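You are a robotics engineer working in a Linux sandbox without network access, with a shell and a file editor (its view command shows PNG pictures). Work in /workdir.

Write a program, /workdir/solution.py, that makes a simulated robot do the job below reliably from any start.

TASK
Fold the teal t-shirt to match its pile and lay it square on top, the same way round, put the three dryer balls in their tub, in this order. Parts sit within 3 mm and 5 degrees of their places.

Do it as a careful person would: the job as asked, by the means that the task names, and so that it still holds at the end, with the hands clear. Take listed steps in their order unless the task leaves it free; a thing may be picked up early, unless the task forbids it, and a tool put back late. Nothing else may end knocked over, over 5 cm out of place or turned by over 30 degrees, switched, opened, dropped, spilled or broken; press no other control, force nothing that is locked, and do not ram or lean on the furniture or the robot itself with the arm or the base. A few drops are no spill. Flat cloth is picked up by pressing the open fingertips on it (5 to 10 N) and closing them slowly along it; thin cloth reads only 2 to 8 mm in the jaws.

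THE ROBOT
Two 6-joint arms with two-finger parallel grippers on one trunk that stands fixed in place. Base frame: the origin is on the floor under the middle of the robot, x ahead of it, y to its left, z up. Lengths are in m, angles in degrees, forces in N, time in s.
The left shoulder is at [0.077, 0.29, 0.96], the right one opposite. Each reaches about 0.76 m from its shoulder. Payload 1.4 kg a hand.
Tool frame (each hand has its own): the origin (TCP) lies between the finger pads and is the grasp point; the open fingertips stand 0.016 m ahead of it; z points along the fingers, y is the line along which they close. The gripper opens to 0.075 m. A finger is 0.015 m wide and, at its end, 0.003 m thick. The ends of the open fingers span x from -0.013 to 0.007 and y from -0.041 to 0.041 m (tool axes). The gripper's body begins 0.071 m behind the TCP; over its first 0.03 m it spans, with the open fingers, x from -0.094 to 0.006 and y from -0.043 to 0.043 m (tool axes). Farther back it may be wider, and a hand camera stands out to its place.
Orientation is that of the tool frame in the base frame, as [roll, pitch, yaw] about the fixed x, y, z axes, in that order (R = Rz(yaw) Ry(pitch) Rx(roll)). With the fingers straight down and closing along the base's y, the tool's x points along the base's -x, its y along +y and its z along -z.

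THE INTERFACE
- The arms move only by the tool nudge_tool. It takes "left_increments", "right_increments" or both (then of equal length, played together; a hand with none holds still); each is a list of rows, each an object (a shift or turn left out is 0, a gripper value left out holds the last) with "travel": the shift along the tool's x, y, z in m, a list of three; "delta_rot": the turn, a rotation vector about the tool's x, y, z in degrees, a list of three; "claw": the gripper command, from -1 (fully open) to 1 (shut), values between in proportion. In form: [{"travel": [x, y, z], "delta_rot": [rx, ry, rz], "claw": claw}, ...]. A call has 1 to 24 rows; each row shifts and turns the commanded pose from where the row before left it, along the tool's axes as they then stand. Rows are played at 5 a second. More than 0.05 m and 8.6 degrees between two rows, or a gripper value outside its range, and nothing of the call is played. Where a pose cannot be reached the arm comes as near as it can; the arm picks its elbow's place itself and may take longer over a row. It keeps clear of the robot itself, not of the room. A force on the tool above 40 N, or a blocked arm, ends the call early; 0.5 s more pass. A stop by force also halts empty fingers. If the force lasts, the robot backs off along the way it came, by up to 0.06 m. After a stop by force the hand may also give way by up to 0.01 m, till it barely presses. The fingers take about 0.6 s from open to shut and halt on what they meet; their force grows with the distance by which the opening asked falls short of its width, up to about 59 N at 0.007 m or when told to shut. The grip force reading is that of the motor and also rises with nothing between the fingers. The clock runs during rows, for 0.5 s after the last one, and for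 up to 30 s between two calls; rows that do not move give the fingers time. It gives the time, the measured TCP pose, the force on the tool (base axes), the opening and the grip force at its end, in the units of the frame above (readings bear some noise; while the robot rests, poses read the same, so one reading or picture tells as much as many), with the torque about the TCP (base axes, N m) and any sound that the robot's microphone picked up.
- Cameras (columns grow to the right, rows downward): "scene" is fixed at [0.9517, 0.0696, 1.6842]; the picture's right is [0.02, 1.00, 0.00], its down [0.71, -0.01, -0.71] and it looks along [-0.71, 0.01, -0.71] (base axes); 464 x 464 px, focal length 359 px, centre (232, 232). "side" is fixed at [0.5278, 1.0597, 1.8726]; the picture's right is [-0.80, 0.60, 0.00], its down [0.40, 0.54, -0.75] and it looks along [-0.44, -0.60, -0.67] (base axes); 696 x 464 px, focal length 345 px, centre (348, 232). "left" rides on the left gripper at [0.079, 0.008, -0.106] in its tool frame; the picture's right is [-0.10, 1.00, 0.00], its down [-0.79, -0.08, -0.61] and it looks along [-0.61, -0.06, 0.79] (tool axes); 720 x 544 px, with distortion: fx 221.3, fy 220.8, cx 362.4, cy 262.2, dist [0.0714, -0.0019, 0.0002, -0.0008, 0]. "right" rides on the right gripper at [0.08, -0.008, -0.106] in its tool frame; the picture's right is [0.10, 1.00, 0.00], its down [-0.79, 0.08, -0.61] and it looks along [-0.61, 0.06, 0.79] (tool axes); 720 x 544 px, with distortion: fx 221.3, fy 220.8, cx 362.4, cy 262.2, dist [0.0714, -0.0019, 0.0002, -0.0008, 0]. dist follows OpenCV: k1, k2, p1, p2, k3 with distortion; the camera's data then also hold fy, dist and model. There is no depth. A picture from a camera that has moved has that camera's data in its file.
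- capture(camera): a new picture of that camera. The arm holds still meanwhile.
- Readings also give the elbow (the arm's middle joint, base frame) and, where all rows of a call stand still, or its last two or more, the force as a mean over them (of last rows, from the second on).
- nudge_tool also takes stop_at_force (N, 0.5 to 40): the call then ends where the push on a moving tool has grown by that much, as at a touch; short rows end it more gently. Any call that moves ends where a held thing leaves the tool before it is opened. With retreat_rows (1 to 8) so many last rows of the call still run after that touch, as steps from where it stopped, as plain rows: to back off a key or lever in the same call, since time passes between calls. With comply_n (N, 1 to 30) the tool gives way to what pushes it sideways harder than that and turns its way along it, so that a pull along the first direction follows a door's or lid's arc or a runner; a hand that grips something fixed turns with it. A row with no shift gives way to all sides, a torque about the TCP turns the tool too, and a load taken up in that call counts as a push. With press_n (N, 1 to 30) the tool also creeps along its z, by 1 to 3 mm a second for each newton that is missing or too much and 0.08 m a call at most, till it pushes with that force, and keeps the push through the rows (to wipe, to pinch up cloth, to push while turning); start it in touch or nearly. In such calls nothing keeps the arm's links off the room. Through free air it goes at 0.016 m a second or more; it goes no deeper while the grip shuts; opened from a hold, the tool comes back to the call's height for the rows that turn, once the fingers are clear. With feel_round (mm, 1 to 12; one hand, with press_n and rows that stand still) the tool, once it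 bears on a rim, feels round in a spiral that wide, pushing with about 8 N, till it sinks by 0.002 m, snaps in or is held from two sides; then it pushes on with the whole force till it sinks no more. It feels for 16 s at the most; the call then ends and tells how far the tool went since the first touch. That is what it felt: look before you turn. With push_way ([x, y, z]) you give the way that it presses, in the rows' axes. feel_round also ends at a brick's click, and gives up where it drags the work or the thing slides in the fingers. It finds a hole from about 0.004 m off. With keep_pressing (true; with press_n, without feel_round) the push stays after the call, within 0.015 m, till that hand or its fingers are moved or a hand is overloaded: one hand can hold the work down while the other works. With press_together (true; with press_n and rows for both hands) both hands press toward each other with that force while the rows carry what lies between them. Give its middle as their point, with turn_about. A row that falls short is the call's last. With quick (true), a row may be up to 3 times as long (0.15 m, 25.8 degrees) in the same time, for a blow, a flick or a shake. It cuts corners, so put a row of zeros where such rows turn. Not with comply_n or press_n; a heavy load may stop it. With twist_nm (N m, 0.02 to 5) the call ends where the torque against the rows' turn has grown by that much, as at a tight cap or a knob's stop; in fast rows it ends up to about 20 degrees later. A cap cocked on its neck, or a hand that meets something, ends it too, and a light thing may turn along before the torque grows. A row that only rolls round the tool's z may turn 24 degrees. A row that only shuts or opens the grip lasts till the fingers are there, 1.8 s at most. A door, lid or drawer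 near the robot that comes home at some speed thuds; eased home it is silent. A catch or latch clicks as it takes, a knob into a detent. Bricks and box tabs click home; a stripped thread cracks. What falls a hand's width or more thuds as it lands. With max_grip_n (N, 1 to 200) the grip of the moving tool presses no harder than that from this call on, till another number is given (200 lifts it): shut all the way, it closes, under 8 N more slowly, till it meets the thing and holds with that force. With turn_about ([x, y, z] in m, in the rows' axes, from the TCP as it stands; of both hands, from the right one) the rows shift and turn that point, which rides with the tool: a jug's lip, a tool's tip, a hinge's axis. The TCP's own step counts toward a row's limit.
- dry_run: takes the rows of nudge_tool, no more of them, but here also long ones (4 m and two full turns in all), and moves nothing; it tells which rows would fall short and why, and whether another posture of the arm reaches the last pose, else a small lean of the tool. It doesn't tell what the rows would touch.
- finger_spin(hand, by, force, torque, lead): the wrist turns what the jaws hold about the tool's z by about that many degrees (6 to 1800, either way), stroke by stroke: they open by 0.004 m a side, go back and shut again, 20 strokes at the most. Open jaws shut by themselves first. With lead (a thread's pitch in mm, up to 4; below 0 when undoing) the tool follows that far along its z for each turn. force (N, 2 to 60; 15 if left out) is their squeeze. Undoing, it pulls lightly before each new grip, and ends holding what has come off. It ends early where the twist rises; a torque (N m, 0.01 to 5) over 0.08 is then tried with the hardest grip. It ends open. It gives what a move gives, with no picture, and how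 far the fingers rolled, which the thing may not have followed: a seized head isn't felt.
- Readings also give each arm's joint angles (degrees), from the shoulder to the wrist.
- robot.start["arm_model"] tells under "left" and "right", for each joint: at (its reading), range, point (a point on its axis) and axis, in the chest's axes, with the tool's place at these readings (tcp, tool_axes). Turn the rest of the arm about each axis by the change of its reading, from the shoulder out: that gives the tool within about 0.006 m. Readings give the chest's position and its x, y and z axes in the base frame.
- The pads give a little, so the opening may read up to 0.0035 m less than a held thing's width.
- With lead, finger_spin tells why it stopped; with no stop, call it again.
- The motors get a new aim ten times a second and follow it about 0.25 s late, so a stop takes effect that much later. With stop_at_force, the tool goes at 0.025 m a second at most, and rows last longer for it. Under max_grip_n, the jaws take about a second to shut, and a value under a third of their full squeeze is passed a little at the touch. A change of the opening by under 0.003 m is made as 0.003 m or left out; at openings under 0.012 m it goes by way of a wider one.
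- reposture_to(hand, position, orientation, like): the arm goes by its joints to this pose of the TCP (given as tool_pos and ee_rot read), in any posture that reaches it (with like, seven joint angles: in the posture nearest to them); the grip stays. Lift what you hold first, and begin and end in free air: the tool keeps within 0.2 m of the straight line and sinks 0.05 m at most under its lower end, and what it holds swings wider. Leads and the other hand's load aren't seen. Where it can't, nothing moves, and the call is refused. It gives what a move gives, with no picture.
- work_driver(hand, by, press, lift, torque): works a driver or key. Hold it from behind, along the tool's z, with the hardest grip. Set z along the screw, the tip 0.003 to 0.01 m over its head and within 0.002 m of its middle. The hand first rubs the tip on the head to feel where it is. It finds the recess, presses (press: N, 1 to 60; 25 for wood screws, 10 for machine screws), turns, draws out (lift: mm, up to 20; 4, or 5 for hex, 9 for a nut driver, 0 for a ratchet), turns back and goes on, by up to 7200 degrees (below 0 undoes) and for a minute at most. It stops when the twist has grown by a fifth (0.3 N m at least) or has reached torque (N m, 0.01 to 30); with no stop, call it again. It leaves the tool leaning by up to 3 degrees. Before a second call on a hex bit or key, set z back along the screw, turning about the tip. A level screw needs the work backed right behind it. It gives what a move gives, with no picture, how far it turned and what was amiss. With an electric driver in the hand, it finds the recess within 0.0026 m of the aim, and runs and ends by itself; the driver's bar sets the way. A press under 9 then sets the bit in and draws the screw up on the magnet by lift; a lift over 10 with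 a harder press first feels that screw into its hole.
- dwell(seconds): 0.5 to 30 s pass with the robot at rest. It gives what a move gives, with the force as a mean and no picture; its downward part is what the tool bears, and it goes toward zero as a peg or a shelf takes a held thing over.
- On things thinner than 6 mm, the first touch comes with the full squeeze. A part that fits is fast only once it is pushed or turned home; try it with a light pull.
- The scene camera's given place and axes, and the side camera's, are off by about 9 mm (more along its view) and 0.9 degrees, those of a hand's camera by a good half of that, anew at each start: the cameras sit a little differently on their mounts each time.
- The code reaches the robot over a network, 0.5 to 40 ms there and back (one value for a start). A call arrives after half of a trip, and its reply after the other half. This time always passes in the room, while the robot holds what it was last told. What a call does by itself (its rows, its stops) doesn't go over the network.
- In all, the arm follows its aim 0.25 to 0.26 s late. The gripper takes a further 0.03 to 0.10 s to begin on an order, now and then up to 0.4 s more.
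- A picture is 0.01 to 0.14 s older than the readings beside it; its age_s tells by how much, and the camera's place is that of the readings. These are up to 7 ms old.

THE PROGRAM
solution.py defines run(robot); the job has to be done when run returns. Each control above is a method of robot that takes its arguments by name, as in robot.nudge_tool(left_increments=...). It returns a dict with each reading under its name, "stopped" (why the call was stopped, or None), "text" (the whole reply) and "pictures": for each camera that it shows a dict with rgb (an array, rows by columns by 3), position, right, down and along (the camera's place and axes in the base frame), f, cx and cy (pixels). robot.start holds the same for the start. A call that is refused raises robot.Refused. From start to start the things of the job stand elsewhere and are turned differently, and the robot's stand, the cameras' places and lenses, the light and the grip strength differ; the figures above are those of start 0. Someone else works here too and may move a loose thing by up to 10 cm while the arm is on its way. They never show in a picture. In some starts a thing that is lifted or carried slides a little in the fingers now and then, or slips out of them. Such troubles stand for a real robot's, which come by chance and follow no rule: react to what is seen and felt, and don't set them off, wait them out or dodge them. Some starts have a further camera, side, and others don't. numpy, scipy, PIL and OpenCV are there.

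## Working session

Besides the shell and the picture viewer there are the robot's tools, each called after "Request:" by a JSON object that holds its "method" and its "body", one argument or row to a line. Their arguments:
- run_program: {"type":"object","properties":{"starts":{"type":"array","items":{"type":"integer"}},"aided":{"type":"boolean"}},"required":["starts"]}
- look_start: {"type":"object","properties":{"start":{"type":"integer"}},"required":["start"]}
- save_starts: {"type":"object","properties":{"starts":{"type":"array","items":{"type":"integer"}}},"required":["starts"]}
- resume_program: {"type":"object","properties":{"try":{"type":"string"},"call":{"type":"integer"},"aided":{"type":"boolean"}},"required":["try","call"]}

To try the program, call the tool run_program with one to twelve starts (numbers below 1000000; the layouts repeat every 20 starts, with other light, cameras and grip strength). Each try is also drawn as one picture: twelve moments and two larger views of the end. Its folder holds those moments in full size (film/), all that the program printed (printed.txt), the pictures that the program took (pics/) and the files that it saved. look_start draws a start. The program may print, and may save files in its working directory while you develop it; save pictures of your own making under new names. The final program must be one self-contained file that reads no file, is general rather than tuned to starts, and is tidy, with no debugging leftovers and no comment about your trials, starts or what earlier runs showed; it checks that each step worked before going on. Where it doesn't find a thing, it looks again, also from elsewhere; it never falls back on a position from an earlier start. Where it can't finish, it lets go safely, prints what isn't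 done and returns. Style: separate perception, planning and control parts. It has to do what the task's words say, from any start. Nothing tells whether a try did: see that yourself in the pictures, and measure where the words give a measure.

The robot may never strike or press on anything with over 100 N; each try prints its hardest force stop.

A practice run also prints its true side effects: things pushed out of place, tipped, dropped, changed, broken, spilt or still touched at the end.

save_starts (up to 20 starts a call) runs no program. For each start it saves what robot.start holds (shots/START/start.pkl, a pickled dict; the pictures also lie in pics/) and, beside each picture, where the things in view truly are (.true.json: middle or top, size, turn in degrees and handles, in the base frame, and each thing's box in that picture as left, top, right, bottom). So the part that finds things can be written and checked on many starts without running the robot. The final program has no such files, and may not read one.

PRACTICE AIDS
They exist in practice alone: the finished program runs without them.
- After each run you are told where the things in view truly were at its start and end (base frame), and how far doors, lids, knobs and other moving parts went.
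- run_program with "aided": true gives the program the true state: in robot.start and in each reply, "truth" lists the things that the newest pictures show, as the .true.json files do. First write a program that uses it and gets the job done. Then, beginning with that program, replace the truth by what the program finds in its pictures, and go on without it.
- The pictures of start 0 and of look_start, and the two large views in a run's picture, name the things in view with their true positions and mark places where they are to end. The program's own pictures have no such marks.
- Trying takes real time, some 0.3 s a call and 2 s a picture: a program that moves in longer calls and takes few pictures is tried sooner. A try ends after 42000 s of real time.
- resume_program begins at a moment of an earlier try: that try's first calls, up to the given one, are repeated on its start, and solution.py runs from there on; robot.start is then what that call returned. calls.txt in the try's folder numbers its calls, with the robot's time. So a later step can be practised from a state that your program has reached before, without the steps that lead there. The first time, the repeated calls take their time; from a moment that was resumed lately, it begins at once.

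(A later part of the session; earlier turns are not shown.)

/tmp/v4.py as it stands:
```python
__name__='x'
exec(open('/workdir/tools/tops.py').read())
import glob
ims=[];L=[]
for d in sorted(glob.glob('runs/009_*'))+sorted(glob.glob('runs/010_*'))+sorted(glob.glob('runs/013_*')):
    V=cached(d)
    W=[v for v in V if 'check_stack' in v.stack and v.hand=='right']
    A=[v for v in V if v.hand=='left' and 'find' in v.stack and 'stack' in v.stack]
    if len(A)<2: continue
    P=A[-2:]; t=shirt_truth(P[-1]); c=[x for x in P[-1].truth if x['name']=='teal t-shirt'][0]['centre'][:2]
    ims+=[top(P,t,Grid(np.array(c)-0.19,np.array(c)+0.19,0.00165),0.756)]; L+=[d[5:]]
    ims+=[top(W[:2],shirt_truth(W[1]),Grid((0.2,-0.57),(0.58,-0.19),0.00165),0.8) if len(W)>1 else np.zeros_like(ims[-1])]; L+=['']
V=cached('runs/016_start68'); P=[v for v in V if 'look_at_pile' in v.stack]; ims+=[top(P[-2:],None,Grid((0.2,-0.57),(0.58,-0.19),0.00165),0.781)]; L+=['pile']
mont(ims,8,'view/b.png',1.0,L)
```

```bash
cd /workdir; cat src/60_job.py; cat exp/v4.py; cat exp/c2.py
```

```text
# ======================================================================================
# The job: the shirt
# ======================================================================================

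MOST_STARTS, MOST_LAYS = 5, 4
HELD_BACK, PEEK_LEAN = 0.06, -18.0  # how far short of its place a sleeve halts for a look at the fold, and the hand's lean there
FOLD_TOLERANCE = 0.02
TAPER = 0.0  # by which a sleeve is carried toward the hem, so that its fold runs inward
HEM_STAY, LEAST_STROKE = 0.035, 0.1  # how far from the middle line a hem corner is put down; a shorter stroke springs back
EDGE_ROOM = 0.033  # that a pinch needs between the cloth and the table's edge
SWEEP = 0.035
FOLD_PLACE = 0.08  # from the table's near edge, where the fold across is to lie
HANGING_SLACK, FOLD_LOOP = 0.085, 0.034  # of the length, that is taken up by hanging in a curve and by the fold across
OVER = ((0.05, 1.0), (0.5, 0.8), (0.85, 0.42))
LAST_PITCH, LAST_HEIGHT = 0.0, 0.022
LEAST_FLAT, LEAST_MATCH, SIZE_TOLERANCE = 0.87, 0.78, 0.06
EXTRA_WIDTH, EXTRA_LENGTH = 0.006, 0.014  # of the folded shirt, over the outline of the pile's rounded top


class ShirtJob:
    """Folds the shirt and lays it on the pile. Each step looks first, and gives the step that is to follow."""

    def __init__(self, arms, scout, handler):
        self.arms, self.scout, self.handler = arms, scout, handler
        self.first_grips, self.starts, self.lays = [], 1, 0
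        self.lay = self.body = self.sighting = None

    def run(self):
        """Go through the steps, trying again or starting over after trouble; tells whether the shirt got done."""
        step, failures = self.open_up, 0
        while step is not None and self.starts <= MOST_STARTS:
            try:
                step, failures = step(), 0
            except Trouble as trouble:
                print(f"{step.__name__}: {trouble}")
                self.handler.put_down()
                failures += 1
                if failures > 2 or isinstance(trouble, OutOfReach):
                    step, failures = self.start_over("the step does not come off"), 0
        return step is None

    def start_over(self, reason, grips=()):
        print(f"starting over: {reason}")
        self.first_grips, self.starts, self.lays = list(grips), self.starts + 1, 0
        return self.open_up

    def open_up(self):
        """Get hold of two tips of the shirt that lie far apart, and lay it out doubled between them."""
        scout, handler, table = self.scout, self.handler, self.scout.table
        firsts, self.first_grips = self.first_grips, []
        cloth = scout.sight_shirt()
        if cloth is None:
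            return self.fetch
        middle = cloth.places.mean(0)
        grips = firsts + sorted(grips_at_tips(cloth, middle, 10), key=lambda grip: grip.edge[0] > middle[0] + 0.03)
        for pick in range(4):
            try:
                held = handler.pinch({"left": grips}, cloth)["left"]
            except OutOfReach:
                return self.fetch
            by_corner = pick > 0 or any(distance(held, first.edge) < 0.04 for first in firsts)
            handler.trail_out()
            scout.go("right", (table.near + 0.07, table.right + 0.03, table.height + 0.31), 16)
            cloth = scout.shirt_in([scout.eyes.look("right")])
            if cloth is None:
                raise Trouble("the shirt is not in sight")
            grips = grips_at_tips(cloth, self.arms.tip("left")[:2], 3)
            long_enough = distance(grips[0].edge, self.arms.tip("left")[:2]) > NECK[1] - 0.01 * pick
            if by_corner and long_enough and handler.choose_grip("right", grips[:1]):
                break
            handler.let_go()
        else:
            raise Trouble("no two tips of the shirt could be had")
        handler.pinch({"right": grips[:1]}, cloth)
        self.lay = handler.lay_out(BY_TIPS)
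        return self.spread_out

    def fetch(self):
        """Bring the shirt back to the free part of the table from where only the right hand reaches it."""
        scout, handler = self.scout, self.handler
        cloths = scout.find("right", lambda views: find_cloths(views, scout.pile.height, within=scout.table.cells(WORK_AREA)))
        if cloths is None:
            raise Trouble("the shirt is not in sight")
        cloth = max(cloths, key=lambda cloth: (scout.pile.outside(cloth.places) > 0.01).sum())
        grips = grips_at_tips(cloth, scout.pile.middle, 8)
        handler.pinch({"right": [replace(grip, bite=0.04) for grip in grips]}, cloth)
        handler.carry([[{"right": self.arms.tip("right") + (0, 0, 0.2)}]], 0.24, handler.headings())
        handler.put_down()
        return self.start_over("the shirt was out of the left hand's reach")

    def spread_out(self):
        """Take the laid shirt where it will hang more open, and lay it again: in the end by its hem, front down."""
        cloth = self.scout.look_at_shirt()
        spread = find_spread(cloth, self.lay)
        if spread.lies_open() and wearers_right(cloth) * left_of(spread.outline().way)[1] < 0:
            return self.start_over("the shirt would come to lie front up", grips_to_start_over(cloth, spread))
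        for grips, laying in holds_for(cloth, spread) if self.lays < MOST_LAYS else []:
            with suppress(OutOfReach):
                self.handler.pinch(grips, cloth)
                self.lay, self.lays = self.handler.lay_out(laying), self.lays + 1
                return self.measure if laying == BY_HEM else self.spread_out
        return self.start_over("the shirt does not come open", grips_to_start_over(cloth, spread))

    def measure(self):
        """See that the shirt lies flat and front down, and where its middle line runs."""
        cloth = self.scout.look_at_shirt()
        flat = find_flat(cloth)
        if flat.overlap < LEAST_FLAT:
            return self.spread_out
        self.body, self.sighting = find_body(cloth, flat), cloth
        return self.fold_sleeves

    def follow_body(self):
        """Look at the partly folded shirt, and move its body along if it has shifted."""
        cloth = self.scout.look_at_shirt()
        shift = find_drift(self.sighting, cloth)[0]
        self.body, self.sighting = replace(self.body, middle=self.body.middle + shift), cloth
        core = cloth.grid.paint(Box(self.body.place(0.12, 0), self.body.way, 0.14, 0.13, 0.0).corners())
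        if cloth.mask[core].mean() < 0.95:
            raise Trouble("the shirt no longer lies flat")
        return cloth

    @property
    def width(self):
        return self.scout.pile.width + EXTRA_WIDTH

    def fold_sleeves(self):
        """Fold both shoulders in to the width of the pile."""
        for side in (1, -1):
            cloth = self.follow_body()
            if side_edge(cloth, self.body, side, 0.25, 0.48).max(initial=0) > self.width / 2 + 2 * FOLD_TOLERANCE:
                other = shoulder_edge(cloth, self.body, -side) or self.width / 2
                self.fold_sleeve(cloth, side, self.width - other if abs(other - self.width / 2) < 0.025 else self.width / 2)
        return self.fold_hem

    def fold_sleeve(self, cloth, side, line):
        """Carry a sleeve over the back, until the fold is seen to lie this far from the middle line."""
        scout, handler, arms, body = self.scout, self.handler, self.arms, self.body
        grip, inward = sleeve_grip(cloth, body, side), unit(-side * left_of(body.way) - TAPER * body.way)
        held = handler.pinch({"left": [grip]}, cloth)["left"]
        start, heading = arms.tip("left")[:2], {"left": heading_of(-body.way)}
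        halt = start + (2 * (side * body.local(held)[1] - line) - 0.015 - HELD_BACK) * inward
        arc = fold_arc(start, halt, scout.table.height, 0.044)
        handler.carry([[{"left": place} for place in arc]], 0.16, heading, PEEK_LEAN)
        close = scout.close_up(scout.eyes.look("left"), cloth, halt, 0.26)
        edge = close and find_fold(cloth, close, body, side)
        rest = HELD_BACK if edge is None else np.clip(2 * (edge - line), -0.02, 0.16)
        handler.carry([[{"left": at(halt + share * rest * inward, scout.table.height + height)}
                        for share, height in ((0.8, 0.04), (1.0, 0.024))]], 0.12, heading)
        handler.let_go()

    def fold_hem(self):
        """Fold both sides of the hem in, to less than the pile's width."""
        handler = self.handler
        for _ in range(4):
            cloth, body = self.follow_body(), self.body
            low = body.length - length_of(cloth, body)
            edges = {side: hem_edge(cloth, body, side, low) for side in (1, -1)}
            side = next((side for side in edges if edges[side] > self.width / 2 + 0.012), None)
            if side is None:
                break
            handler.pinch({"left": hem_grips(cloth, body, side, low)}, cloth)
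            start = self.arms.tip("left")[:2]
            end = start - side * max(edges[side] - HEM_STAY, LEAST_STROKE) * left_of(body.way)
            handler.carry([[{"left": place} for place in fold_arc(start, end, self.scout.table.height, 0.02)]], 0.16, handler.headings())
            handler.let_go()
        return self.draw_clear

    def draw_clear(self):
        """Draw the narrow shirt away from the table's edge, until there is room for a finger in front of the shoulders."""
        for _ in range(2):
            cloth = self.follow_body()
            strip = find_strip(cloth, self.body)
            if abs(strip.width - self.width) > 0.05 or cloth.match(strip) < 0.75:
                return self.start_over("the sides did not fold straight")
            nearest = min(grip.edge[0] for grip, in end_grips(cloth, strip, SHOULDER_BITE).values())
            short = self.scout.table.near + EDGE_ROOM - nearest
            if short < 0.008:
                break
            self.handler.draw(strip.place(0.12 - strip.length / 2, 0), -strip.way, short + 0.015)
        return self.fold_across

    def fold_across(self):
        """Lift the shoulders, which draws the hem into reach, and lay them over onto the hem."""
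        scout, handler, arms, table = self.scout, self.handler, self.arms, self.scout.table
        cloth = self.follow_body()
        strip = find_strip(cloth, self.body)
        held = handler.pinch(end_grips(cloth, strip, SHOULDER_BITE), cloth)
        beyond = strip.length / 2 - strip.local((held["left"] + held["right"]) / 2)[0]
        starts = {hand: arms.tip(hand)[:2] + 0.002 * SIDE[hand] * left_of(strip.way) for hand in HANDS}
        middle, headings = (starts["left"] + starts["right"]) / 2, handler.headings()

        def station(ahead, height):
            return {hand: at(starts[hand] - ahead * strip.way, table.height + height) for hand in HANDS}

        top = scout.pile.length + EXTRA_LENGTH
        hem = table.near + FOLD_PLACE + strip.length - top - FOLD_LOOP - middle[0]
        handler.carry([[station(0, strip.length - beyond - hem + HANGING_SLACK)]], 0.2, headings, END_LEAN)
        seen = find_hem([scout.eyes.look(hand) for hand in HANDS], replace(strip, middle=middle), -hem)
        end, radius = (hem if seen is None else -seen) - strip.length + 2 * top + FOLD_LOOP - beyond, top - beyond
        handler.carry(([station(end - cut - (1 - ahead) * radius, height * radius) for ahead, height in OVER] + [station(end - cut, 0.03)]
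                       for cut in (0, 0.01, 0.02, 0.03)), 0.16, headings, END_LEAN)
        handler.let_go(-SWEEP * strip.way if SWEEP else None)
        return self.stack

    def stack(self):
        """Hang the folded shirt from its fold, carry it over the balls, and lay it on the pile from the collar end on."""
        scout, handler, arms = self.scout, self.handler, self.arms
        pile = scout.look_at_pile()
        cloth = scout.look_at_shirt(0.012)
        packet = box_around(cloth.places, AHEAD, cloth.height)
        if max(abs(packet.length - pile.length), abs(packet.width - pile.width)) > SIZE_TOLERANCE or cloth.match(packet) < LEAST_MATCH:
            return self.start_over("the folded shirt does not match the pile")
        held = {hand: packet.local(place) for hand, place in handler.pinch(end_grips(cloth, packet, FOLD_BITE), cloth).items()}
        starts = {hand: arms.tip(hand)[:2] - 0.002 * SIDE[hand] * left_of(packet.way) for hand in HANDS}
        depth, fold = length_of(cloth, packet) - 0.01, np.mean([along for along, _ in held.values()])
        ends = {hand: pile.place(along - fold - depth / 2, across - 0.002 * SIDE[hand]) for hand, (along, across) in held.items()}
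        handler.carry([[{hand: at(starts[hand] + ahead * depth * packet.way, height) for hand in HANDS} for ahead, height in
                        ((0.5, scout.table.height + 0.8 * depth), (0.3, pile.height + depth + 0.07))]],
                      0.2, handler.headings(), END_LEAN)
        headings = {hand: heading + heading_of(pile.way) - heading_of(packet.way) for hand, heading in handler.headings().items()}

        def station(ahead, height):
            return {hand: at(ends[hand] + ahead * pile.way, pile.height + height) for hand in HANDS}

        handler.carry(([station(0.04, depth + 0.08), station(far, depth + 0.03), station(far, depth - 0.02),
                        station(0.35 * far, 0.5 * depth), station(0.02, 0.05)]
                       for far in np.arange(depth + 0.02, depth - 0.08, -0.01)), (0.24, 0.15, 0.12, 0.12, 0.12), headings, END_LEAN)
        lags = {hand: arms.lag(hand) for hand in HANDS}
        handler.carry(([{hand: place - share * lags[hand] for hand, place in station(0, LAST_HEIGHT).items()}] for share in (1, 0)),
                      0.1, headings, END_LEAN, LAST_PITCH)
        handler.let_go()
        return self.check_stack

    def check_stack(self):
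        scout, pile = self.scout, self.scout.pile
        cloths = scout.find("right", lambda views: find_cloths(views, pile.height + 0.01))
        tops = [cloth for cloth in cloths or [] if pile.outside(cloth.places.mean(0)) < 0]
        if not tops or pile.outside(tops[0].rim).max() > 0.06:
            return self.start_over("the shirt does not lie square on the pile")
        return None


# ======================================================================================
# The job: the balls
# ======================================================================================

BALL_COUNT, BALL_SQUEEZE = 3, 15.0
RELEASE_HEIGHT = 0.018  # of a ball's middle over the tub's rim, so that the fingers open above the rim


class BallJob:
    """Puts the balls in their tub."""

    def __init__(self, arms, scout):
        self.arms, self.scout = arms, scout

    def run(self):
        """Move ball after ball, looking in between; gives the number of balls that are not seen in the tub."""
        missing = BALL_COUNT
        for _ in range(10):
            try:
                loose, inside = self.look()
                missing = max(BALL_COUNT - len(inside), len(loose))
                if not loose:
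                    break
                self.move_ball(loose, inside)
            except Trouble as trouble:
                print(f"balls: {trouble}")
                self.set_down()
        return missing

    def look(self):
        """The balls outside the tub, the nearest first, and those in it."""
        scout, table = self.scout, self.scout.table
        scout.make_way("right")
        scout.go("right", at((scout.tub.middle if scout.tub else table.board) - (0.18, 0.02), table.height + 0.26), 20)
        close = [scout.eyes.look("right")]
        scout.tub = find_tub(close, table) or scout.find("right", lambda views: find_tub(views, table))
        if scout.tub is None:
            raise Trouble("the tub is not in sight")
        inside = [ball for ball in find_balls(close, table.height + BALL_HEIGHT) if scout.tub.outside(ball) < 0]
        loose = []

        def all_found(views):
            loose[:] = [ball for ball in find_balls(views, table.height + BALL_HEIGHT) if scout.tub.outside(ball) > 0.005
                        and ball[0] > table.near]
            return len(loose) + len(inside) >= BALL_COUNT

        if not scout.find("right", all_found) and not loose:
            scout.find("left", all_found)
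        return sorted(loose, key=lambda ball: ball[0]), inside

    def reach(self, hand, place, obstacles, **options):
        """An attitude in which a hand can come down on a place; None if there is none."""
        floor = self.scout.table.height + BALL_HEIGHT - BALL_RADIUS
        for turn in rank_attitudes(hand, place - (0, 0, 0.012), floor, obstacles, **options):
            if self.arms.can_go({hand: [(place + (0, 0, height), turn) for height in (0.12, 0.0)]}):
                return turn
        return None

    def move_ball(self, loose, inside):
        arms, scout, ball = self.arms, self.scout, loose[0]
        obstacles = ball_spheres(loose[1:] + inside) + rim_spheres(scout.tub)
        hand = "right" if ball[1] < 0.08 else "left"
        scout.make_way(hand)
        nearest = min((sphere[:2] for sphere in obstacles), key=lambda place: distance(place, ball[:2]))
        turn = self.reach(hand, ball, obstacles, jaws=heading_of(nearest - ball[:2]) + 90 if distance(nearest, ball[:2]) < 0.07 else None)
        if turn is None:
            raise Trouble("a ball is out of reach")
        arms.move({hand: [(ball + (0, 0, 0.14), turn), ball + (0, 0, HOVER)]}, (0.5, 0.24), FULL_OPENING)
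        seen = find_balls([scout.eyes.look(hand)], ball[2], Grid(ball[:2] - 0.07, ball[:2] + 0.07))
        near = [other for other in seen if distance(other, ball) < 0.025]
        if not near:
            raise Trouble("a ball is no longer where it was seen")
        ball = near[0] - arms.lag(hand)
        arms.move({hand: [ball + (0, 0, 0.045), ball]}, 0.1)
        arms.grip([hand], 0.0, max_grip_n=BALL_SQUEEZE)
        self.check_hold(hand)
        arms.move({hand: [ball + (0, 0, 0.1)]}, 0.2)
        for spot in free_spots(scout.tub, inside):
            spot = at(spot, scout.tub.height + RELEASE_HEIGHT)
            turn = self.reach(hand, spot, obstacles, like=arms.wish[hand], tilt=40)
            if turn is not None:
                break
        else:
            raise Trouble("the tub is out of reach")
        arms.move({hand: [(spot + (0, 0, 0.05), turn)]}, 0.2, rest=1)
        self.check_hold(hand)
        arms.move({hand: [spot - arms.lag(hand)]}, 0.08)
        arms.grip([hand], 2 * BALL_RADIUS + 0.012)
        arms.rise([hand], 0.1)

    def holds(self, hand):
        return 1.4 * BALL_RADIUS < self.arms.opening(hand) < 2.3 * BALL_RADIUS

    def check_hold(self, hand):
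        if not self.holds(hand):
            raise Trouble("the ball is not between the fingers")

    def set_down(self):
        """Put a ball that is still in a hand down on the bare table."""
        arms, table = self.arms, self.scout.table
        for hand in filter(self.holds, HANDS):
            spot = np.array([table.near + 0.12, table.board[1] + 0.08, table.height + BALL_RADIUS + 0.003])
            with suppress(Trouble):
                arms.rise([hand], 0.08)
                arms.move({hand: [(spot + (0, 0, 0.12), attitude(bearing(hand, spot), 6)), spot]}, (0.2, 0.1))
                arms.grip([hand], FULL_OPENING)


def run(robot):
    arms = Arms(robot)
    scout = Scout(robot, arms)
    handler = Handler(arms, scout)
    undone = ["the shirt is not folded and on its pile", "the balls are not in their tub"]
    try:
        scout.survey()
        if ShirtJob(arms, scout, handler).run():
            missing = BallJob(arms, scout).run()
            undone = [f"{missing} of the balls are not seen in the tub"] if missing else []
    except Trouble as trouble:
        print(trouble)
    handler.let_go()
    with suppress(Trouble):
        scout.make_way("right")
        scout.make_way("left")
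    print("Not done: " + "; ".join(undone) if undone else "Done: the shirt lies on its pile and the balls are in their tub.")
MINUTES=178
ORDER=[60,61,62,63,64,65,68,69,70,72,74,75]
def VARIANTS(n):
    k=ORDER.index(n) if n in ORDER else n%12
    a,b,c=k%2,k//2%2,k//4%2
    return dict(LEAST_MATCH=0.68,SIZE_TOLERANCE=0.09,TAPER=(0.0,-0.06)[a],SWEEP=(0.035,0.0)[b],LAST_PITCH=(0.0,15.0)[a^c])
_run=run
VARIANTS=globals().get('VARIANTS',lambda n:{})
def rnd(x):
    if isinstance(x,dict): return {k:rnd(v) for k,v in x.items()}
    if isinstance(x,Box): return 'Box(%s hd %.1f L %.3f W %.3f)'%(rnd(x.middle),heading_of(x.way),x.length,x.width)
    if isinstance(x,Spread): return 'Spread(ov %.3f dbl %d o %s hd %.0f shr %.2f)'%(x.overlap,x.doubled,rnd(x.origin),x.heading,x.shrink)
    if isinstance(x,(list,tuple)): return [rnd(v) for v in x]
    if isinstance(x,(np.ndarray,float,np.floating)): return np.round(np.asarray(x,float),3).tolist()
    return x
def run(robot):
    global print; import builtins; print=builtins.print
    bot=Logged(robot,globals().get('MINUTES',100)); G=globals(); saved=[]; say=print
    def patch(owner,name,new):
        d=owner if isinstance(owner,dict) else None; old=d[name] if d is not None else getattr(owner,name); saved.append((owner,name,old))
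        d.__setitem__(name,new) if d is not None else setattr(owner,name,new); return old
    def shirt():
        t=bot.thing('teal t-shirt') if bot.truth else None
        return t and ((np.array(t[0]['own_corners']+[t[0]['neck']])*1000).round().astype(int).tolist(),t[0].get('top_z'))
    def spy(owner,name,before=None,after=None):
        def new(*a,**k):
            if before: before(*a)
            r=old(*a,**k)
            if after: after(r,*a)
            return r
        new.__name__=name; old=patch(owner,name,new)
    def shots(*a):
        for c in ('scene','side'):
            if c in bot.start['pictures']: bot.capture(camera=c)
    V=VARIANTS(bot.number); bot.note('variant',V)
    for k,v in V.items(): patch(G,k,v)
    print=lambda *a:bot.note('PRINT',*a); jobs=[]
    for n in ('open_up','fetch','spread_out','measure','fold_sleeves','fold_hem','draw_clear','fold_across','stack','check_stack'):
        spy(ShirtJob,n,lambda s,n=n:(jobs.append(s),bot.note('==',n,'min %.0f'%((time.time()-bot.t0)/60),shirt())))
    spy(Scout,'survey',None,lambda r,s:bot.note(rnd(list(vars(s.table).values())),rnd(s.pile),s.pile.height,rnd(s.tub),bot.truth and bot.thing('folded teal t-shirt')[-1:]))
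    spy(Scout,'shift_at',None,lambda r,s,v,c,g:bot.note('  closer',rnd(g.edge),(r*1000).round().tolist(),'slant %.1f lean %.0f'%(np.degrees(np.arcsin(v.turn.apply([0,1,0])[2])),np.degrees(np.arccos(min(1,-v.turn.apply([0,0,1])[2]))))))
    spy(Handler,'press',None,lambda r,s,p:bot.note('  pressed',[(h,round(s.arms.push(h),1),rnd(s.arms.lag(h)),rnd(s.arms.tip(h)[2])) for h in p]))
    spy(Handler,'pinch',None,lambda r,s,*a:bot.note('  held',rnd(r),[(s.arms.opening(h),round(np.degrees(np.arccos(min(1,-s.arms.turn(h).apply([0,0,1])[2])))),round(s.arms.heading(h))) for h in r],shirt()))
    spy(Handler,'carry',None,lambda r,s,*a:(len(a)>3 and a[3]==END_LEAN and shots()) or bot.note('  carried',[rnd(list(q.values())) for q in r[:2]+r[2:][-1:]],'at',[rnd(s.arms.tip(h)) for h in r[0]],[s.arms.opening(h) for h in r[0]],shirt()))
    spy(Handler,'hang',None,lambda r,s,l:(shots(),bot.note('  hung',rnd(list(vars(l).values())),rnd(r),shirt())))
    spy(Handler,'let_go',lambda s,*a:s.holding and shots(),lambda r,s,*a:bot.note('  let go',shirt()))
    spy(Handler,'draw',None,lambda r,s,*a:bot.note('  drawn',rnd(a),rnd(s.arms.tip('left')),shirt()))
    spy(ShirtJob,'follow_body',None,lambda r,s:bot.note('  body',rnd(s.body),'shoulders',rnd([shoulder_edge(r,s.body,k) for k in (1,-1)])))
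    spy(G,'find_spread',None,lambda r,c,*a:bot.note('  spread',rnd(r),'print %.1f'%(c.printed.sum()*0.04)))
    spy(G,'find_fold',None,lambda r,*a:bot.note('  fold edge',rnd(r)))
    spy(G,'find_strip',None,lambda r,c,b:bot.note('  strip',rnd(r),'match %.2f'%c.match(r)))
    spy(G,'find_hem',None,lambda r,*a:bot.note('  hem',rnd(r),'expected',rnd(a[2])))
    spy(G,'hem_grips',None,lambda r,c,b,side,low=0:bot.note('  hem grip',side,rnd(r[0].edge),'up %.3f'%(b.local(r[0].edge)[0]+b.length/2-low),'edges',[rnd(np.quantile(np.r_[side_edge(c,b,k,low+.015,low+.08),.05],.7)) for k in (1,-1)]))
    spy(G,'end_grips',lambda c,b,*a:bot.note('  box',rnd(b),'match %.2f length %.3f'%(c.match(b),length_of(c,b))))
    spy(G,'find_body',None,lambda r,c,f:bot.note('  first body',rnd(r),'length %.3f'%length_of(c,r)))
    spy(Scout,'look_at_pile',None,lambda r,s:(shots(),bot.note('  pile',rnd(r))))
    spy(BallJob,'run',lambda s:(shots(),bot.note('== balls',bot.truth and bot.thing('teal t-shirt'))),lambda r,s:bot.note('missing',r))
    spy(BallJob,'look',None,lambda r,s:bot.note('  balls',rnd(r),rnd(s.scout.tub),bot.truth and [t['centre'] for t in bot.thing('dryer ball')]))
    try:
        try: _run(bot)
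        except Late:
            bot.note('LATE'); say('late')
    except BaseException: bot.note(traceback.format_exc()); say('failed')
    finally:
        print=say
        for owner,name,old in saved[::-1]: owner.__setitem__(name,old) if isinstance(owner,dict) else setattr(owner,name,old)
    print('min %.0f'%((time.time()-bot.t0)/60))
```

```bash
cd /workdir; cat src/10_geometry.py src/24_shirt.py src/30_motion.py
```

```text
"""Fold the teal t-shirt, lay it on its pile, then put the three dryer balls in their tub."""
from contextlib import suppress
from dataclasses import dataclass, replace

import cv2
import numpy as np
from scipy import ndimage
from scipy.optimize import least_squares
from scipy.spatial.transform import Rotation, Slerp

HANDS = ("left", "right")
OTHER = {"left": "right", "right": "left"}
AHEAD = np.array([1.0, 0.0])


class Trouble(Exception):
    """A step did not come off."""


class OutOfReach(Trouble):
    """A hand cannot get at what it is to take."""


# ======================================================================================
# Geometry
# ======================================================================================

def unit(vector):
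    vector = np.asarray(vector, float)
    return vector / max(np.linalg.norm(vector), 1e-9)


def distance(a, b):
    return float(np.linalg.norm(np.subtract(a, b)))


def heading_of(vector):
    return float(np.degrees(np.arctan2(vector[1], vector[0])))


def way_of(heading):
    return np.array([np.cos(np.radians(heading)), np.sin(np.radians(heading))])


def left_of(way):
    return np.array([-way[1], way[0]])


def wrap(angle, period=360.0):
    return (angle + period / 2) % period - period / 2


def at(place, height):
    return np.array([place[0], place[1], height], float)


def attitude(heading=0.0, lean=0.0, roll=0.0):
    """Fingers down, leant out toward the heading, then rolled. Unrolled jaws close across the heading."""
    angles = np.stack(np.broadcast_arrays(heading, np.negative(lean), roll), -1)
    return Rotation.from_euler("ZYZ", angles, degrees=True) * Rotation.from_euler("y", 180, degrees=True)


# ======================================================================================
# Perception: how the shirt lies
# ======================================================================================

# Half of a t-shirt's pattern: across from its middle line, and up from its hem.
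HEM, ARMPIT, CUFF, SLEEVE_TIP = (0.178, 0.0), (0.171, 0.28), (0.211, 0.27), (0.266, 0.355)
SHOULDER_SEAM, NECK, NAPE = (0.149, 0.427), (0.06, 0.475), (0.02, 0.465)
HALF_PATTERN = np.array([HEM, ARMPIT, CUFF, SLEEVE_TIP, SHOULDER_SEAM, NECK, NAPE])
PATTERN = np.vstack([HALF_PATTERN, HALF_PATTERN[::-1] * (-1, 1)])
HEM_CORNERS = [np.array(HEM) * (side, 1) for side in (-1, 1)]
PATTERN_GRID = Grid((-0.4, -0.15), (0.4, 0.6), 0.003)


def signed_depth(grid, mask):
    """How far inside the mask each cell is; below 0 outside."""
    return (ndimage.distance_transform_edt(mask) - ndimage.distance_transform_edt(~mask)) * grid.step


PATTERN_DEPTH = signed_depth(PATTERN_GRID, PATTERN_GRID.paint(PATTERN))


def pattern_depth(points):
    return PATTERN_GRID.value(PATTERN_DEPTH, points)


def shoulder_line(across):
    """The point of the pattern's upper outline that lies this far from its middle line."""
    corners = np.array([NAPE, NECK, SHOULDER_SEAM, SLEEVE_TIP])
    return np.array([across, np.interp(abs(across), *corners.T)])


@dataclass
class Lay:
    """How the shirt was put down: midway between the hands, how far apart they were, and where it trails from them."""
    middle: np.ndarray
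    span: float
    trail: np.ndarray

    @property
    def axes(self):
        return np.column_stack([left_of(self.trail), self.trail])


@dataclass
class Spread:
    """The pattern laid over the cloth. If doubled, what was beyond the line between the hands has flopped over it."""
    lay: Lay
    origin: np.ndarray
    heading: float
    shrink: float
    doubled: bool
    overlap: float = 0.0

    @property
    def axes(self):
        return np.column_stack([way_of(self.heading), left_of(way_of(self.heading))])

    def place(self, points):
        local = (np.asarray(points) - self.origin) @ self.axes
        local[..., 1] = (np.abs(local[..., 1]) if self.doubled else local[..., 1]) * self.shrink
        return self.lay.middle + local @ self.lay.axes.T

    def depth(self, local):
        """How far inside the laid pattern places are that are given in the axes of the lay."""
        ahead = pattern_depth(self.origin + local / (1, self.shrink) @ self.axes.T)
        if not self.doubled:
            return ahead
        behind = pattern_depth(self.origin + local / (1, -self.shrink) @ self.axes.T)
        return np.minimum(np.maximum(ahead, behind), local[..., 1] + 0.008)

    def way_at(self, point, way=(0.0, 1.0)):
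        """Where a way on the pattern points on the table, at this point of the pattern."""
        return unit(self.place(point) - self.place(point - 0.01 * np.array(way)))

    def outline(self):
        """The rectangle of the body, its length pointing from the hem to the collar, if it lies in one layer."""
        hem, neck = self.place((0.0, 0.0)), self.place((0.0, NECK[1]))
        return Box((hem + neck) / 2, unit(neck - hem), distance(hem, neck), 2 * HEM[0], 0.0)

    def clearance(self, point):
        """How far a point of the pattern lies clear of the other layer. At the fold the two count as one."""
        local = (np.asarray(point) - self.origin) @ self.axes
        held = distance(np.abs(local), (self.lay.span / 2, 0)) < 0.05
        if not self.doubled or held or abs(local[1]) < 0.03:
            return np.inf
        return -pattern_depth(self.origin + self.axes @ (local * (1, -1)))

    def lies_open(self):
        """Whether the body lies in one layer, along the way that the robot faces."""
        hem = self.place(HEM_CORNERS[0]) - self.place(HEM_CORNERS[1])
        return (self.overlap > 0.78 and self.outline().length > 0.25
                and np.linalg.norm(hem) > 1.8 * HEM[0] and abs(unit(hem)[1]) > 0.92)


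def spread_guesses(lay):
    """The ways in which the pattern can be held by two points near its outline that are as far apart as the hands."""
    rim = Cloth(PATTERN_GRID, PATTERN_DEPTH > 0.018).rim[::4]
    for first in rim:
        apart = np.linalg.norm(rim - first, axis=1) - min(lay.span, 0.5)
        for second in rim[(apart > -0.025) & (apart < 0.04) & (rim[:, 0] + first[0] >= -0.01)]:
            for doubled in (True, False):
                yield Spread(lay, (first + second) / 2, heading_of(second - first), 0.95, doubled)


def find_spread(cloth, lay, guesses=None):
    """The way of laying the pattern over the cloth that fits its outline best."""
    def rate(spread, local, covered):
        inside = np.clip(0.5 + spread.depth(local) / 0.015, 0, 1)
        weights = np.where(np.abs(local[:, 0]) > lay.span / 2 + 0.04, 0.5, 1.0)
        spread.overlap = (weights @ (inside * covered)) / (weights @ (inside + covered - inside * covered))
        return spread.overlap

    def probes(step):
        local = Grid((-0.36, -0.14), (0.36, 0.52), step).points(0)[..., :2].reshape(-1, 2)
        places = lay.middle + local @ lay.axes.T
        seen = cloth.grid.value(cloth.seen, places)
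        return local[seen], cloth.grid.value(cloth.mask, places[seen]).astype(float)

    coarse, fine = probes(0.02), probes(0.008)
    results = []
    for best in sorted(guesses or spread_guesses(lay), key=lambda guess: -rate(guess, *coarse))[:8]:
        rate(best, *fine)
        for size in (2, 2, 1, 1, 1, 0.5, 0.5):
            for step in np.vstack([np.eye(4), -np.eye(4)]) * size * (0.005, 0.005, 1.5, 0.015):
                trial = Spread(lay, best.origin + step[:2], best.heading + step[2],
                               float(np.clip(best.shrink + step[3], 0.85, 1.02)), best.doubled)
                best = max(best, trial, key=lambda spread: spread.overlap or rate(spread, *fine))
        results.append(best)
    return max(results, key=lambda spread: spread.overlap)


def find_flat(cloth):
    """The pattern laid over a shirt that lies in one layer, its collar toward the robot."""
    lay = Lay(cloth.places.mean(0) - (0.24, 0), 0.64, np.array([1.0, 0.0]))
    return find_spread(cloth, lay, [Spread(lay, np.array([0.0, up]), heading, 1.0, False)
                                    for up in np.arange(0.42, 0.52, 0.02) for heading in range(165, 196, 5)])


def find_body(cloth, spread):
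    """The rectangle that the body would fill if it lay in one layer, its length pointing to the collar."""
    body = Box(spread.place((0.0, NECK[1])), spread.way_at(np.array([0.0, NECK[1]])), NECK[1], 2 * HEM[0], 0.0)
    along, across = body.local(cloth.places).T
    return replace(body, middle=body.place(np.quantile(along[np.abs(across) < 0.09], 0.998) + 0.002 - body.length / 2, 0))


def length_of(cloth, box):
    """How long the cloth is along the middle of a rectangle."""
    along, across = box.local(cloth.places).T
    return float(np.ptp(np.quantile(along[np.abs(across) < 0.075], [0.004, 0.996])))


def find_strip(cloth, body):
    """The rectangle of a shirt whose sides are folded in, its axis running from the hem to the collar."""
    places = cloth.places
    along = body.local(places)[:, 0]
    low, high = np.quantile(along, [0.003, 0.997])
    way = unit(places[along > high - 0.15].mean(0) - places[along < low + 0.15].mean(0))
    strip = box_along(places, way, cloth.height)
    low, high = np.quantile(strip.local(places)[:, 0], [0.003, 0.997])
    return replace(strip, middle=strip.place((low + high) / 2, 0), length=high - low + 0.004)


def find_hem(views, strip, expected):
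    """How far along a strip's axis its hem lies, which is about at expected; None if no view shows it."""
    middle = strip.place(expected, 0)
    grid, found = Grid(middle - 0.1, middle + 0.1), []
    for view in views:
        for cloth in find_cloths([view], strip.height, grid, 0.002)[:1]:
            along, across = strip.local(cloth.places).T
            band = along[np.abs(across) < 0.05]
            if len(band) > 300:
                hem = np.quantile(band, 0.02) - 0.002
                if abs(hem - expected) < 0.06 and grid.value(cloth.seen, strip.place(hem - 0.015, 0)):
                    found.append(hem)
    return float(np.mean(found)) if found else None


def side_edge(cloth, body, side, low, high):
    """How far the points of the shirt's outline lie from the middle line, on one side and between two heights above the hem."""
    rim = cloth.rim
    rim = rim[cloth.grid.value(cloth.seen, rim + 0.008 * side * left_of(body.way))]
    along, across = body.local(rim).T
    up = along + body.length / 2
    return side * across[(up > low) & (up < high) & (side * across > 0.05)]


def shoulder_edge(cloth, body, side):
    """How far from the middle line the shirt ends beside the shoulder; None if that is not in sight."""
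    edge = side_edge(cloth, body, side, 0.32, 0.42)
    return float(np.median(edge)) if len(edge) > 15 else None


def hem_edge(cloth, body, side, low):
    """How far from the middle line the shirt ends beside a hem that is this far up the body."""
    return float(np.quantile(np.r_[side_edge(cloth, body, side, low + 0.015, low + 0.08), 0.05], 0.7))


def find_shift(before, after, cells, reach):
    """How far the cloth in these cells seems shifted from one sighting to the next, and the share that still differs."""
    cells = cells & after.seen
    if cells.sum() < 400:
        return np.zeros(2), 0.0
    stride = 1 + cells.sum() // 1500
    places, covered = places_of(after.grid, cells)[::stride], after.mask[cells][::stride]
    shifts = Grid((-reach, -reach), (reach, reach)).points(0)[..., :2].reshape(-1, 2)
    misfits = np.array([(before.grid.value(before.mask, places - shift) != covered).mean() for shift in shifts])
    best = (misfits + 0.025 * (shifts ** 2).sum(1) / reach ** 2).argmin()
    return shifts[best], float(misfits[best])


def find_drift(before, after):
    """How far the shirt as a whole has shifted between two sightings, judged by the outline that is left unchanged."""
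    band = morph(after.grid, after.mask, cv2.MORPH_GRADIENT, 0.008)
    return find_shift(before, after, band, 0.11)


def find_fold(before, close, body, side):
    """The shoulder_edge in a close sighting, taken relative to the parts of the outline that are as they were before."""
    along, across = np.moveaxis(body.local(close.grid.points(0)), -1, 0)
    unchanged = morph(close.grid, close.mask, cv2.MORPH_GRADIENT, 0.012) & (along > 0) & (side * across < 0.08)
    shift = find_shift(before, close, unchanged, 0.03)[0]
    return shoulder_edge(close, replace(body, middle=body.middle + shift), side)


# ======================================================================================
# Planning: what the arms can reach, and the rows that take them there
# ======================================================================================

SHOULDER = {"left": np.array([0.06, 0.3, 0.96]), "right": np.array([0.06, -0.3, 0.96])}
UPPER_ARM, FOREARM, WRIST_LINK = 0.264, 0.252, 0.074
WRIST_IN_TOOL = np.array([-0.0434, 0.0, -0.1666])
CHEST_FRONT, CHEST_TOP = 0.125, 0.97
ROW_TIME = 0.2
# Spheres (x, y, z, radius in the tool frame) that enclose the camera, the gripper's body and the wrist.
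HAND_SPHERES = np.array([[0.079, 0, -0.110, 0.026], [-0.066, 0.02, -0.092, 0.030], [-0.066, -0.02, -0.092, 0.030],
                         [-0.020, 0.02, -0.092, 0.030], [-0.020, -0.02, -0.092, 0.030],
                         [-0.043, 0, -0.160, 0.042], [-0.043, 0, -0.230, 0.042]])


def bearing(hand, place):
    place = np.asarray(place)
    return np.degrees(np.arctan2(place[..., 1] - SHOULDER[hand][1], place[..., 0] - SHOULDER[hand][0]))


def reach_margin(hand, places, axes):
    """Room, in about degrees, that the joints have left at these tool poses; below 0 out of reach."""
    wrist = places + axes @ WRIST_IN_TOOL - SHOULDER[hand]
    radius = np.hypot(wrist[..., 0], wrist[..., 1])
    out = np.stack([wrist[..., 0] / radius, wrist[..., 1] / radius, np.zeros_like(radius)], -1)
    side = np.cross([0, 0, 1.0], out)
    fingers = axes[..., 2]
    swing = np.arcsin(np.clip((fingers * side).sum(-1), -1, 1))
    pitch = np.arctan2((fingers * out).sum(-1), fingers[..., 2]) % (2 * np.pi)
    forward = radius - 0.02 - WRIST_LINK * np.sin(pitch)
    upward = wrist[..., 2] - WRIST_LINK * np.cos(pitch)
    span = np.hypot(forward, upward)
    elbow = np.arccos(np.clip((span ** 2 - UPPER_ARM ** 2 - FOREARM ** 2) / (2 * UPPER_ARM * FOREARM), -1, 1))
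    shoulder = np.arctan2(forward, upward) - np.arctan2(FOREARM * np.sin(elbow), UPPER_ARM + FOREARM * np.cos(elbow))
    link = out * np.sin(pitch)[..., None] + np.array([0, 0, 1.0]) * np.cos(pitch)[..., None]
    unrolled = np.cross(side, link)
    roll = np.arctan2((axes[..., 0] * np.cross(fingers, unrolled)).sum(-1), (axes[..., 0] * unrolled).sum(-1))
    joints = np.degrees([1.53 - abs(pitch - shoulder - elbow - 0.24), 1.53 - abs(swing), 2.05 - abs(roll),
                         shoulder + 1.5, 2.05 - shoulder, 2.75 - elbow])
    return np.minimum(joints.min(0) - 1.0, (UPPER_ARM + FOREARM - 0.006 - span) * 500)


def hand_spheres(places, axes):
    """Centres of the hand's spheres, shaped (..., sphere, 3)."""
    return np.asarray(places)[..., None, :] + np.swapaxes(axes @ HAND_SPHERES[:, :3].T, -1, -2)


def hand_body(place, turn):
    """The hand as an obstacle: spheres (x, y, z, radius)."""
    return list(np.column_stack([hand_spheres(place, turn.as_matrix()), HAND_SPHERES[:, 3]]))


def gap_between_hands(poses):
    """The least gap between the two hands at each of their poses (places, attitudes)."""
    left, right = (hand_spheres(places, turns.as_matrix()) for places, turns in (poses[hand] for hand in HANDS))
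    apart = np.linalg.norm(left[..., :, None, :] - right[..., None, :, :], axis=-1)
    return (apart - HAND_SPHERES[:, 3, None] - HAND_SPHERES[:, 3]).min((-1, -2))


def room_for(places, axes, floor, obstacles):
    """The least gap between the hand's body and the floor, the robot's chest or the obstacles (spheres)."""
    centres, radii = hand_spheres(places, axes), HAND_SPHERES[:, 3]
    gaps = [centres[..., 2] - floor + 0.005, np.maximum(centres[..., 0] - CHEST_FRONT, centres[..., 2] - CHEST_TOP)]
    gaps += [np.linalg.norm(centres - sphere[:3], axis=-1) - sphere[3] for sphere in obstacles]
    return (np.min(gaps, axis=0) - radii).min(-1)


def lean_into_reach(hand, places, wishes):
    """The wished attitudes along a path, each leant out from the shoulder by as little as its reach needs."""
    leans = np.arange(0.0, 131.0, 2.0)
    pivots = -np.stack([-np.sin(np.radians(bearing(hand, places))), np.cos(np.radians(bearing(hand, places))),
                        np.zeros(len(places))], -1)
    turns = Rotation.from_rotvec((pivots[:, None] * leans[:, None]).reshape(-1, 3), degrees=True).as_matrix()
    axes = turns.reshape(len(places), -1, 3, 3) @ wishes.as_matrix()[:, None]
    reachable = reach_margin(hand, places[:, None], axes) > 1.0
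    if not reachable.any(1).all():
        raise Trouble(f"the {hand} hand cannot reach {places[~reachable.any(1)][0].round(2)}")
    return Rotation.from_rotvec(pivots * leans[reachable.argmax(1), None], degrees=True) * wishes


def plan_rows(starts, paths, speeds):
    """Poses, one a row, along paths that the hands go together.

    starts: hand -> (place, attitude, wished attitude); paths: hand -> [(place, wished attitude)];
    speeds: m/s for each leg."""
    shares = np.linspace(0, 1, 13)[1:]
    quick = max(speeds) > 0.24
    steps = np.repeat(speeds, len(shares)) * ROW_TIME
    tracks, durations = {}, np.full(len(steps), 1e-4)
    for hand, path in paths.items():
        place, turn, wish = starts[hand]
        corners = np.array([place] + [point for point, _ in path])
        stations = (np.arange(len(path))[:, None] + shares).ravel()
        places = np.column_stack([np.interp(stations, range(len(corners)), column) for column in corners.T])
        wishes = Slerp(range(len(corners)), Rotation.concatenate([wish] + [w for _, w in path]))(stations)
        turns = Rotation.concatenate([turn, lean_into_reach(hand, places, wishes)])
        places = np.vstack([place, places])
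        turned = np.degrees((turns[:-1].inv() * turns[1:]).magnitude())
        durations = np.max([durations, np.linalg.norm(np.diff(places, axis=0), axis=1) / steps,
                            turned / (20.0 if quick else 8.2)], axis=0)
        tracks[hand] = places, turns
    legs = durations.reshape(len(speeds), -1)
    clock = np.r_[0, np.cumsum(legs * (np.ceil(legs.sum(1) - 0.02).clip(1) / legs.sum(1))[:, None])]
    ticks = np.minimum(np.arange(1, round(clock[-1]) + 1), clock[-1])
    return {hand: (np.column_stack([np.interp(ticks, clock, column) for column in places.T]), Slerp(clock, turns)(ticks))
            for hand, (places, turns) in tracks.items()}, quick


def rows_through(start, places, turns):
    """The steps, in the tool's own axes, from the pose start through these poses."""
    before = Rotation.concatenate([start[1], turns])[:-1].inv()
    travels = before.apply(np.diff(np.vstack([start[0], places]), axis=0))
    return [{"travel": travel.tolist(), "delta_rot": turn.tolist()}
            for travel, turn in zip(travels, (before * turns).as_rotvec(degrees=True))]


def fingertip_offset(axes):
    """From the TCP to the middle of the fingertips' lowest edge."""
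    lowest = -0.003 - 0.009 * np.clip(axes[..., 2, 0] / 0.2, -1, 1)
    return axes[..., 0] * lowest[..., None] + axes[..., 2] * 0.016


ATTITUDES = attitude(*[grid.ravel() for grid in np.meshgrid(
    np.arange(-180, 180, 7.5), np.r_[0:46:3, 50:81:6], np.arange(-180, 180, 30.0))])


def rank_attitudes(hand, tip, floor, obstacles, jaws=None, like=None, tilt=1.0, most_lean=80.0, above=0.07):
    """Attitudes for working with the fingertips at tip, and a little above it: a few different ones, the best first.

    The hand stays clear of the floor and of the obstacles (spheres). Its jaws close about along the heading jaws
    and stand no more than tilt degrees off level; like is an attitude to stay near."""
    turns = ATTITUDES[np.abs(ATTITUDES.as_matrix()[:, 2, 1]) < np.sin(np.radians(tilt)) + 1e-6]
    axes = turns.as_matrix()
    places = tip - fingertip_offset(axes)
    margin = np.minimum(reach_margin(hand, places - [0, 0, 0.012], axes), reach_margin(hand, places + [0, 0, above], axes))
    clearance = room_for(places, axes, floor, obstacles)
    lean, slant = np.degrees(np.arccos(np.clip(-axes[:, 2, 2], -1, 1))), np.degrees(np.arcsin(np.abs(axes[:, 2, 1]).clip(0, 1)))
    roll = wrap(np.degrees(np.arctan2(-axes[:, 1, 0], -axes[:, 0, 0])) - bearing(hand, tip))
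    cost = (slant / 25) ** 2 + (roll / 110) ** 4 + 3 / (1 + margin.clip(0)) + 3 * (1 - clearance / 0.035).clip(0) ** 2
    cost += (lean / 25) ** 2 if like is None else (np.degrees((turns * like.inv()).magnitude()) / 15) ** 2
    if jaws is not None:
        cost += (wrap(np.degrees(np.arctan2(axes[:, 1, 1], axes[:, 0, 1])) - jaws, 180) / 25) ** 2
    cost[(margin < 1.5) | (clearance < 0.012) | (lean > most_lean + 0.5)] = np.inf
    ranked = []
    while np.isfinite(cost.min()) and len(ranked) < 8:
        ranked.append(turns[cost.argmin()])
        cost[np.degrees((turns * ranked[-1].inv()).magnitude()) < 12] = np.inf
    return ranked
```

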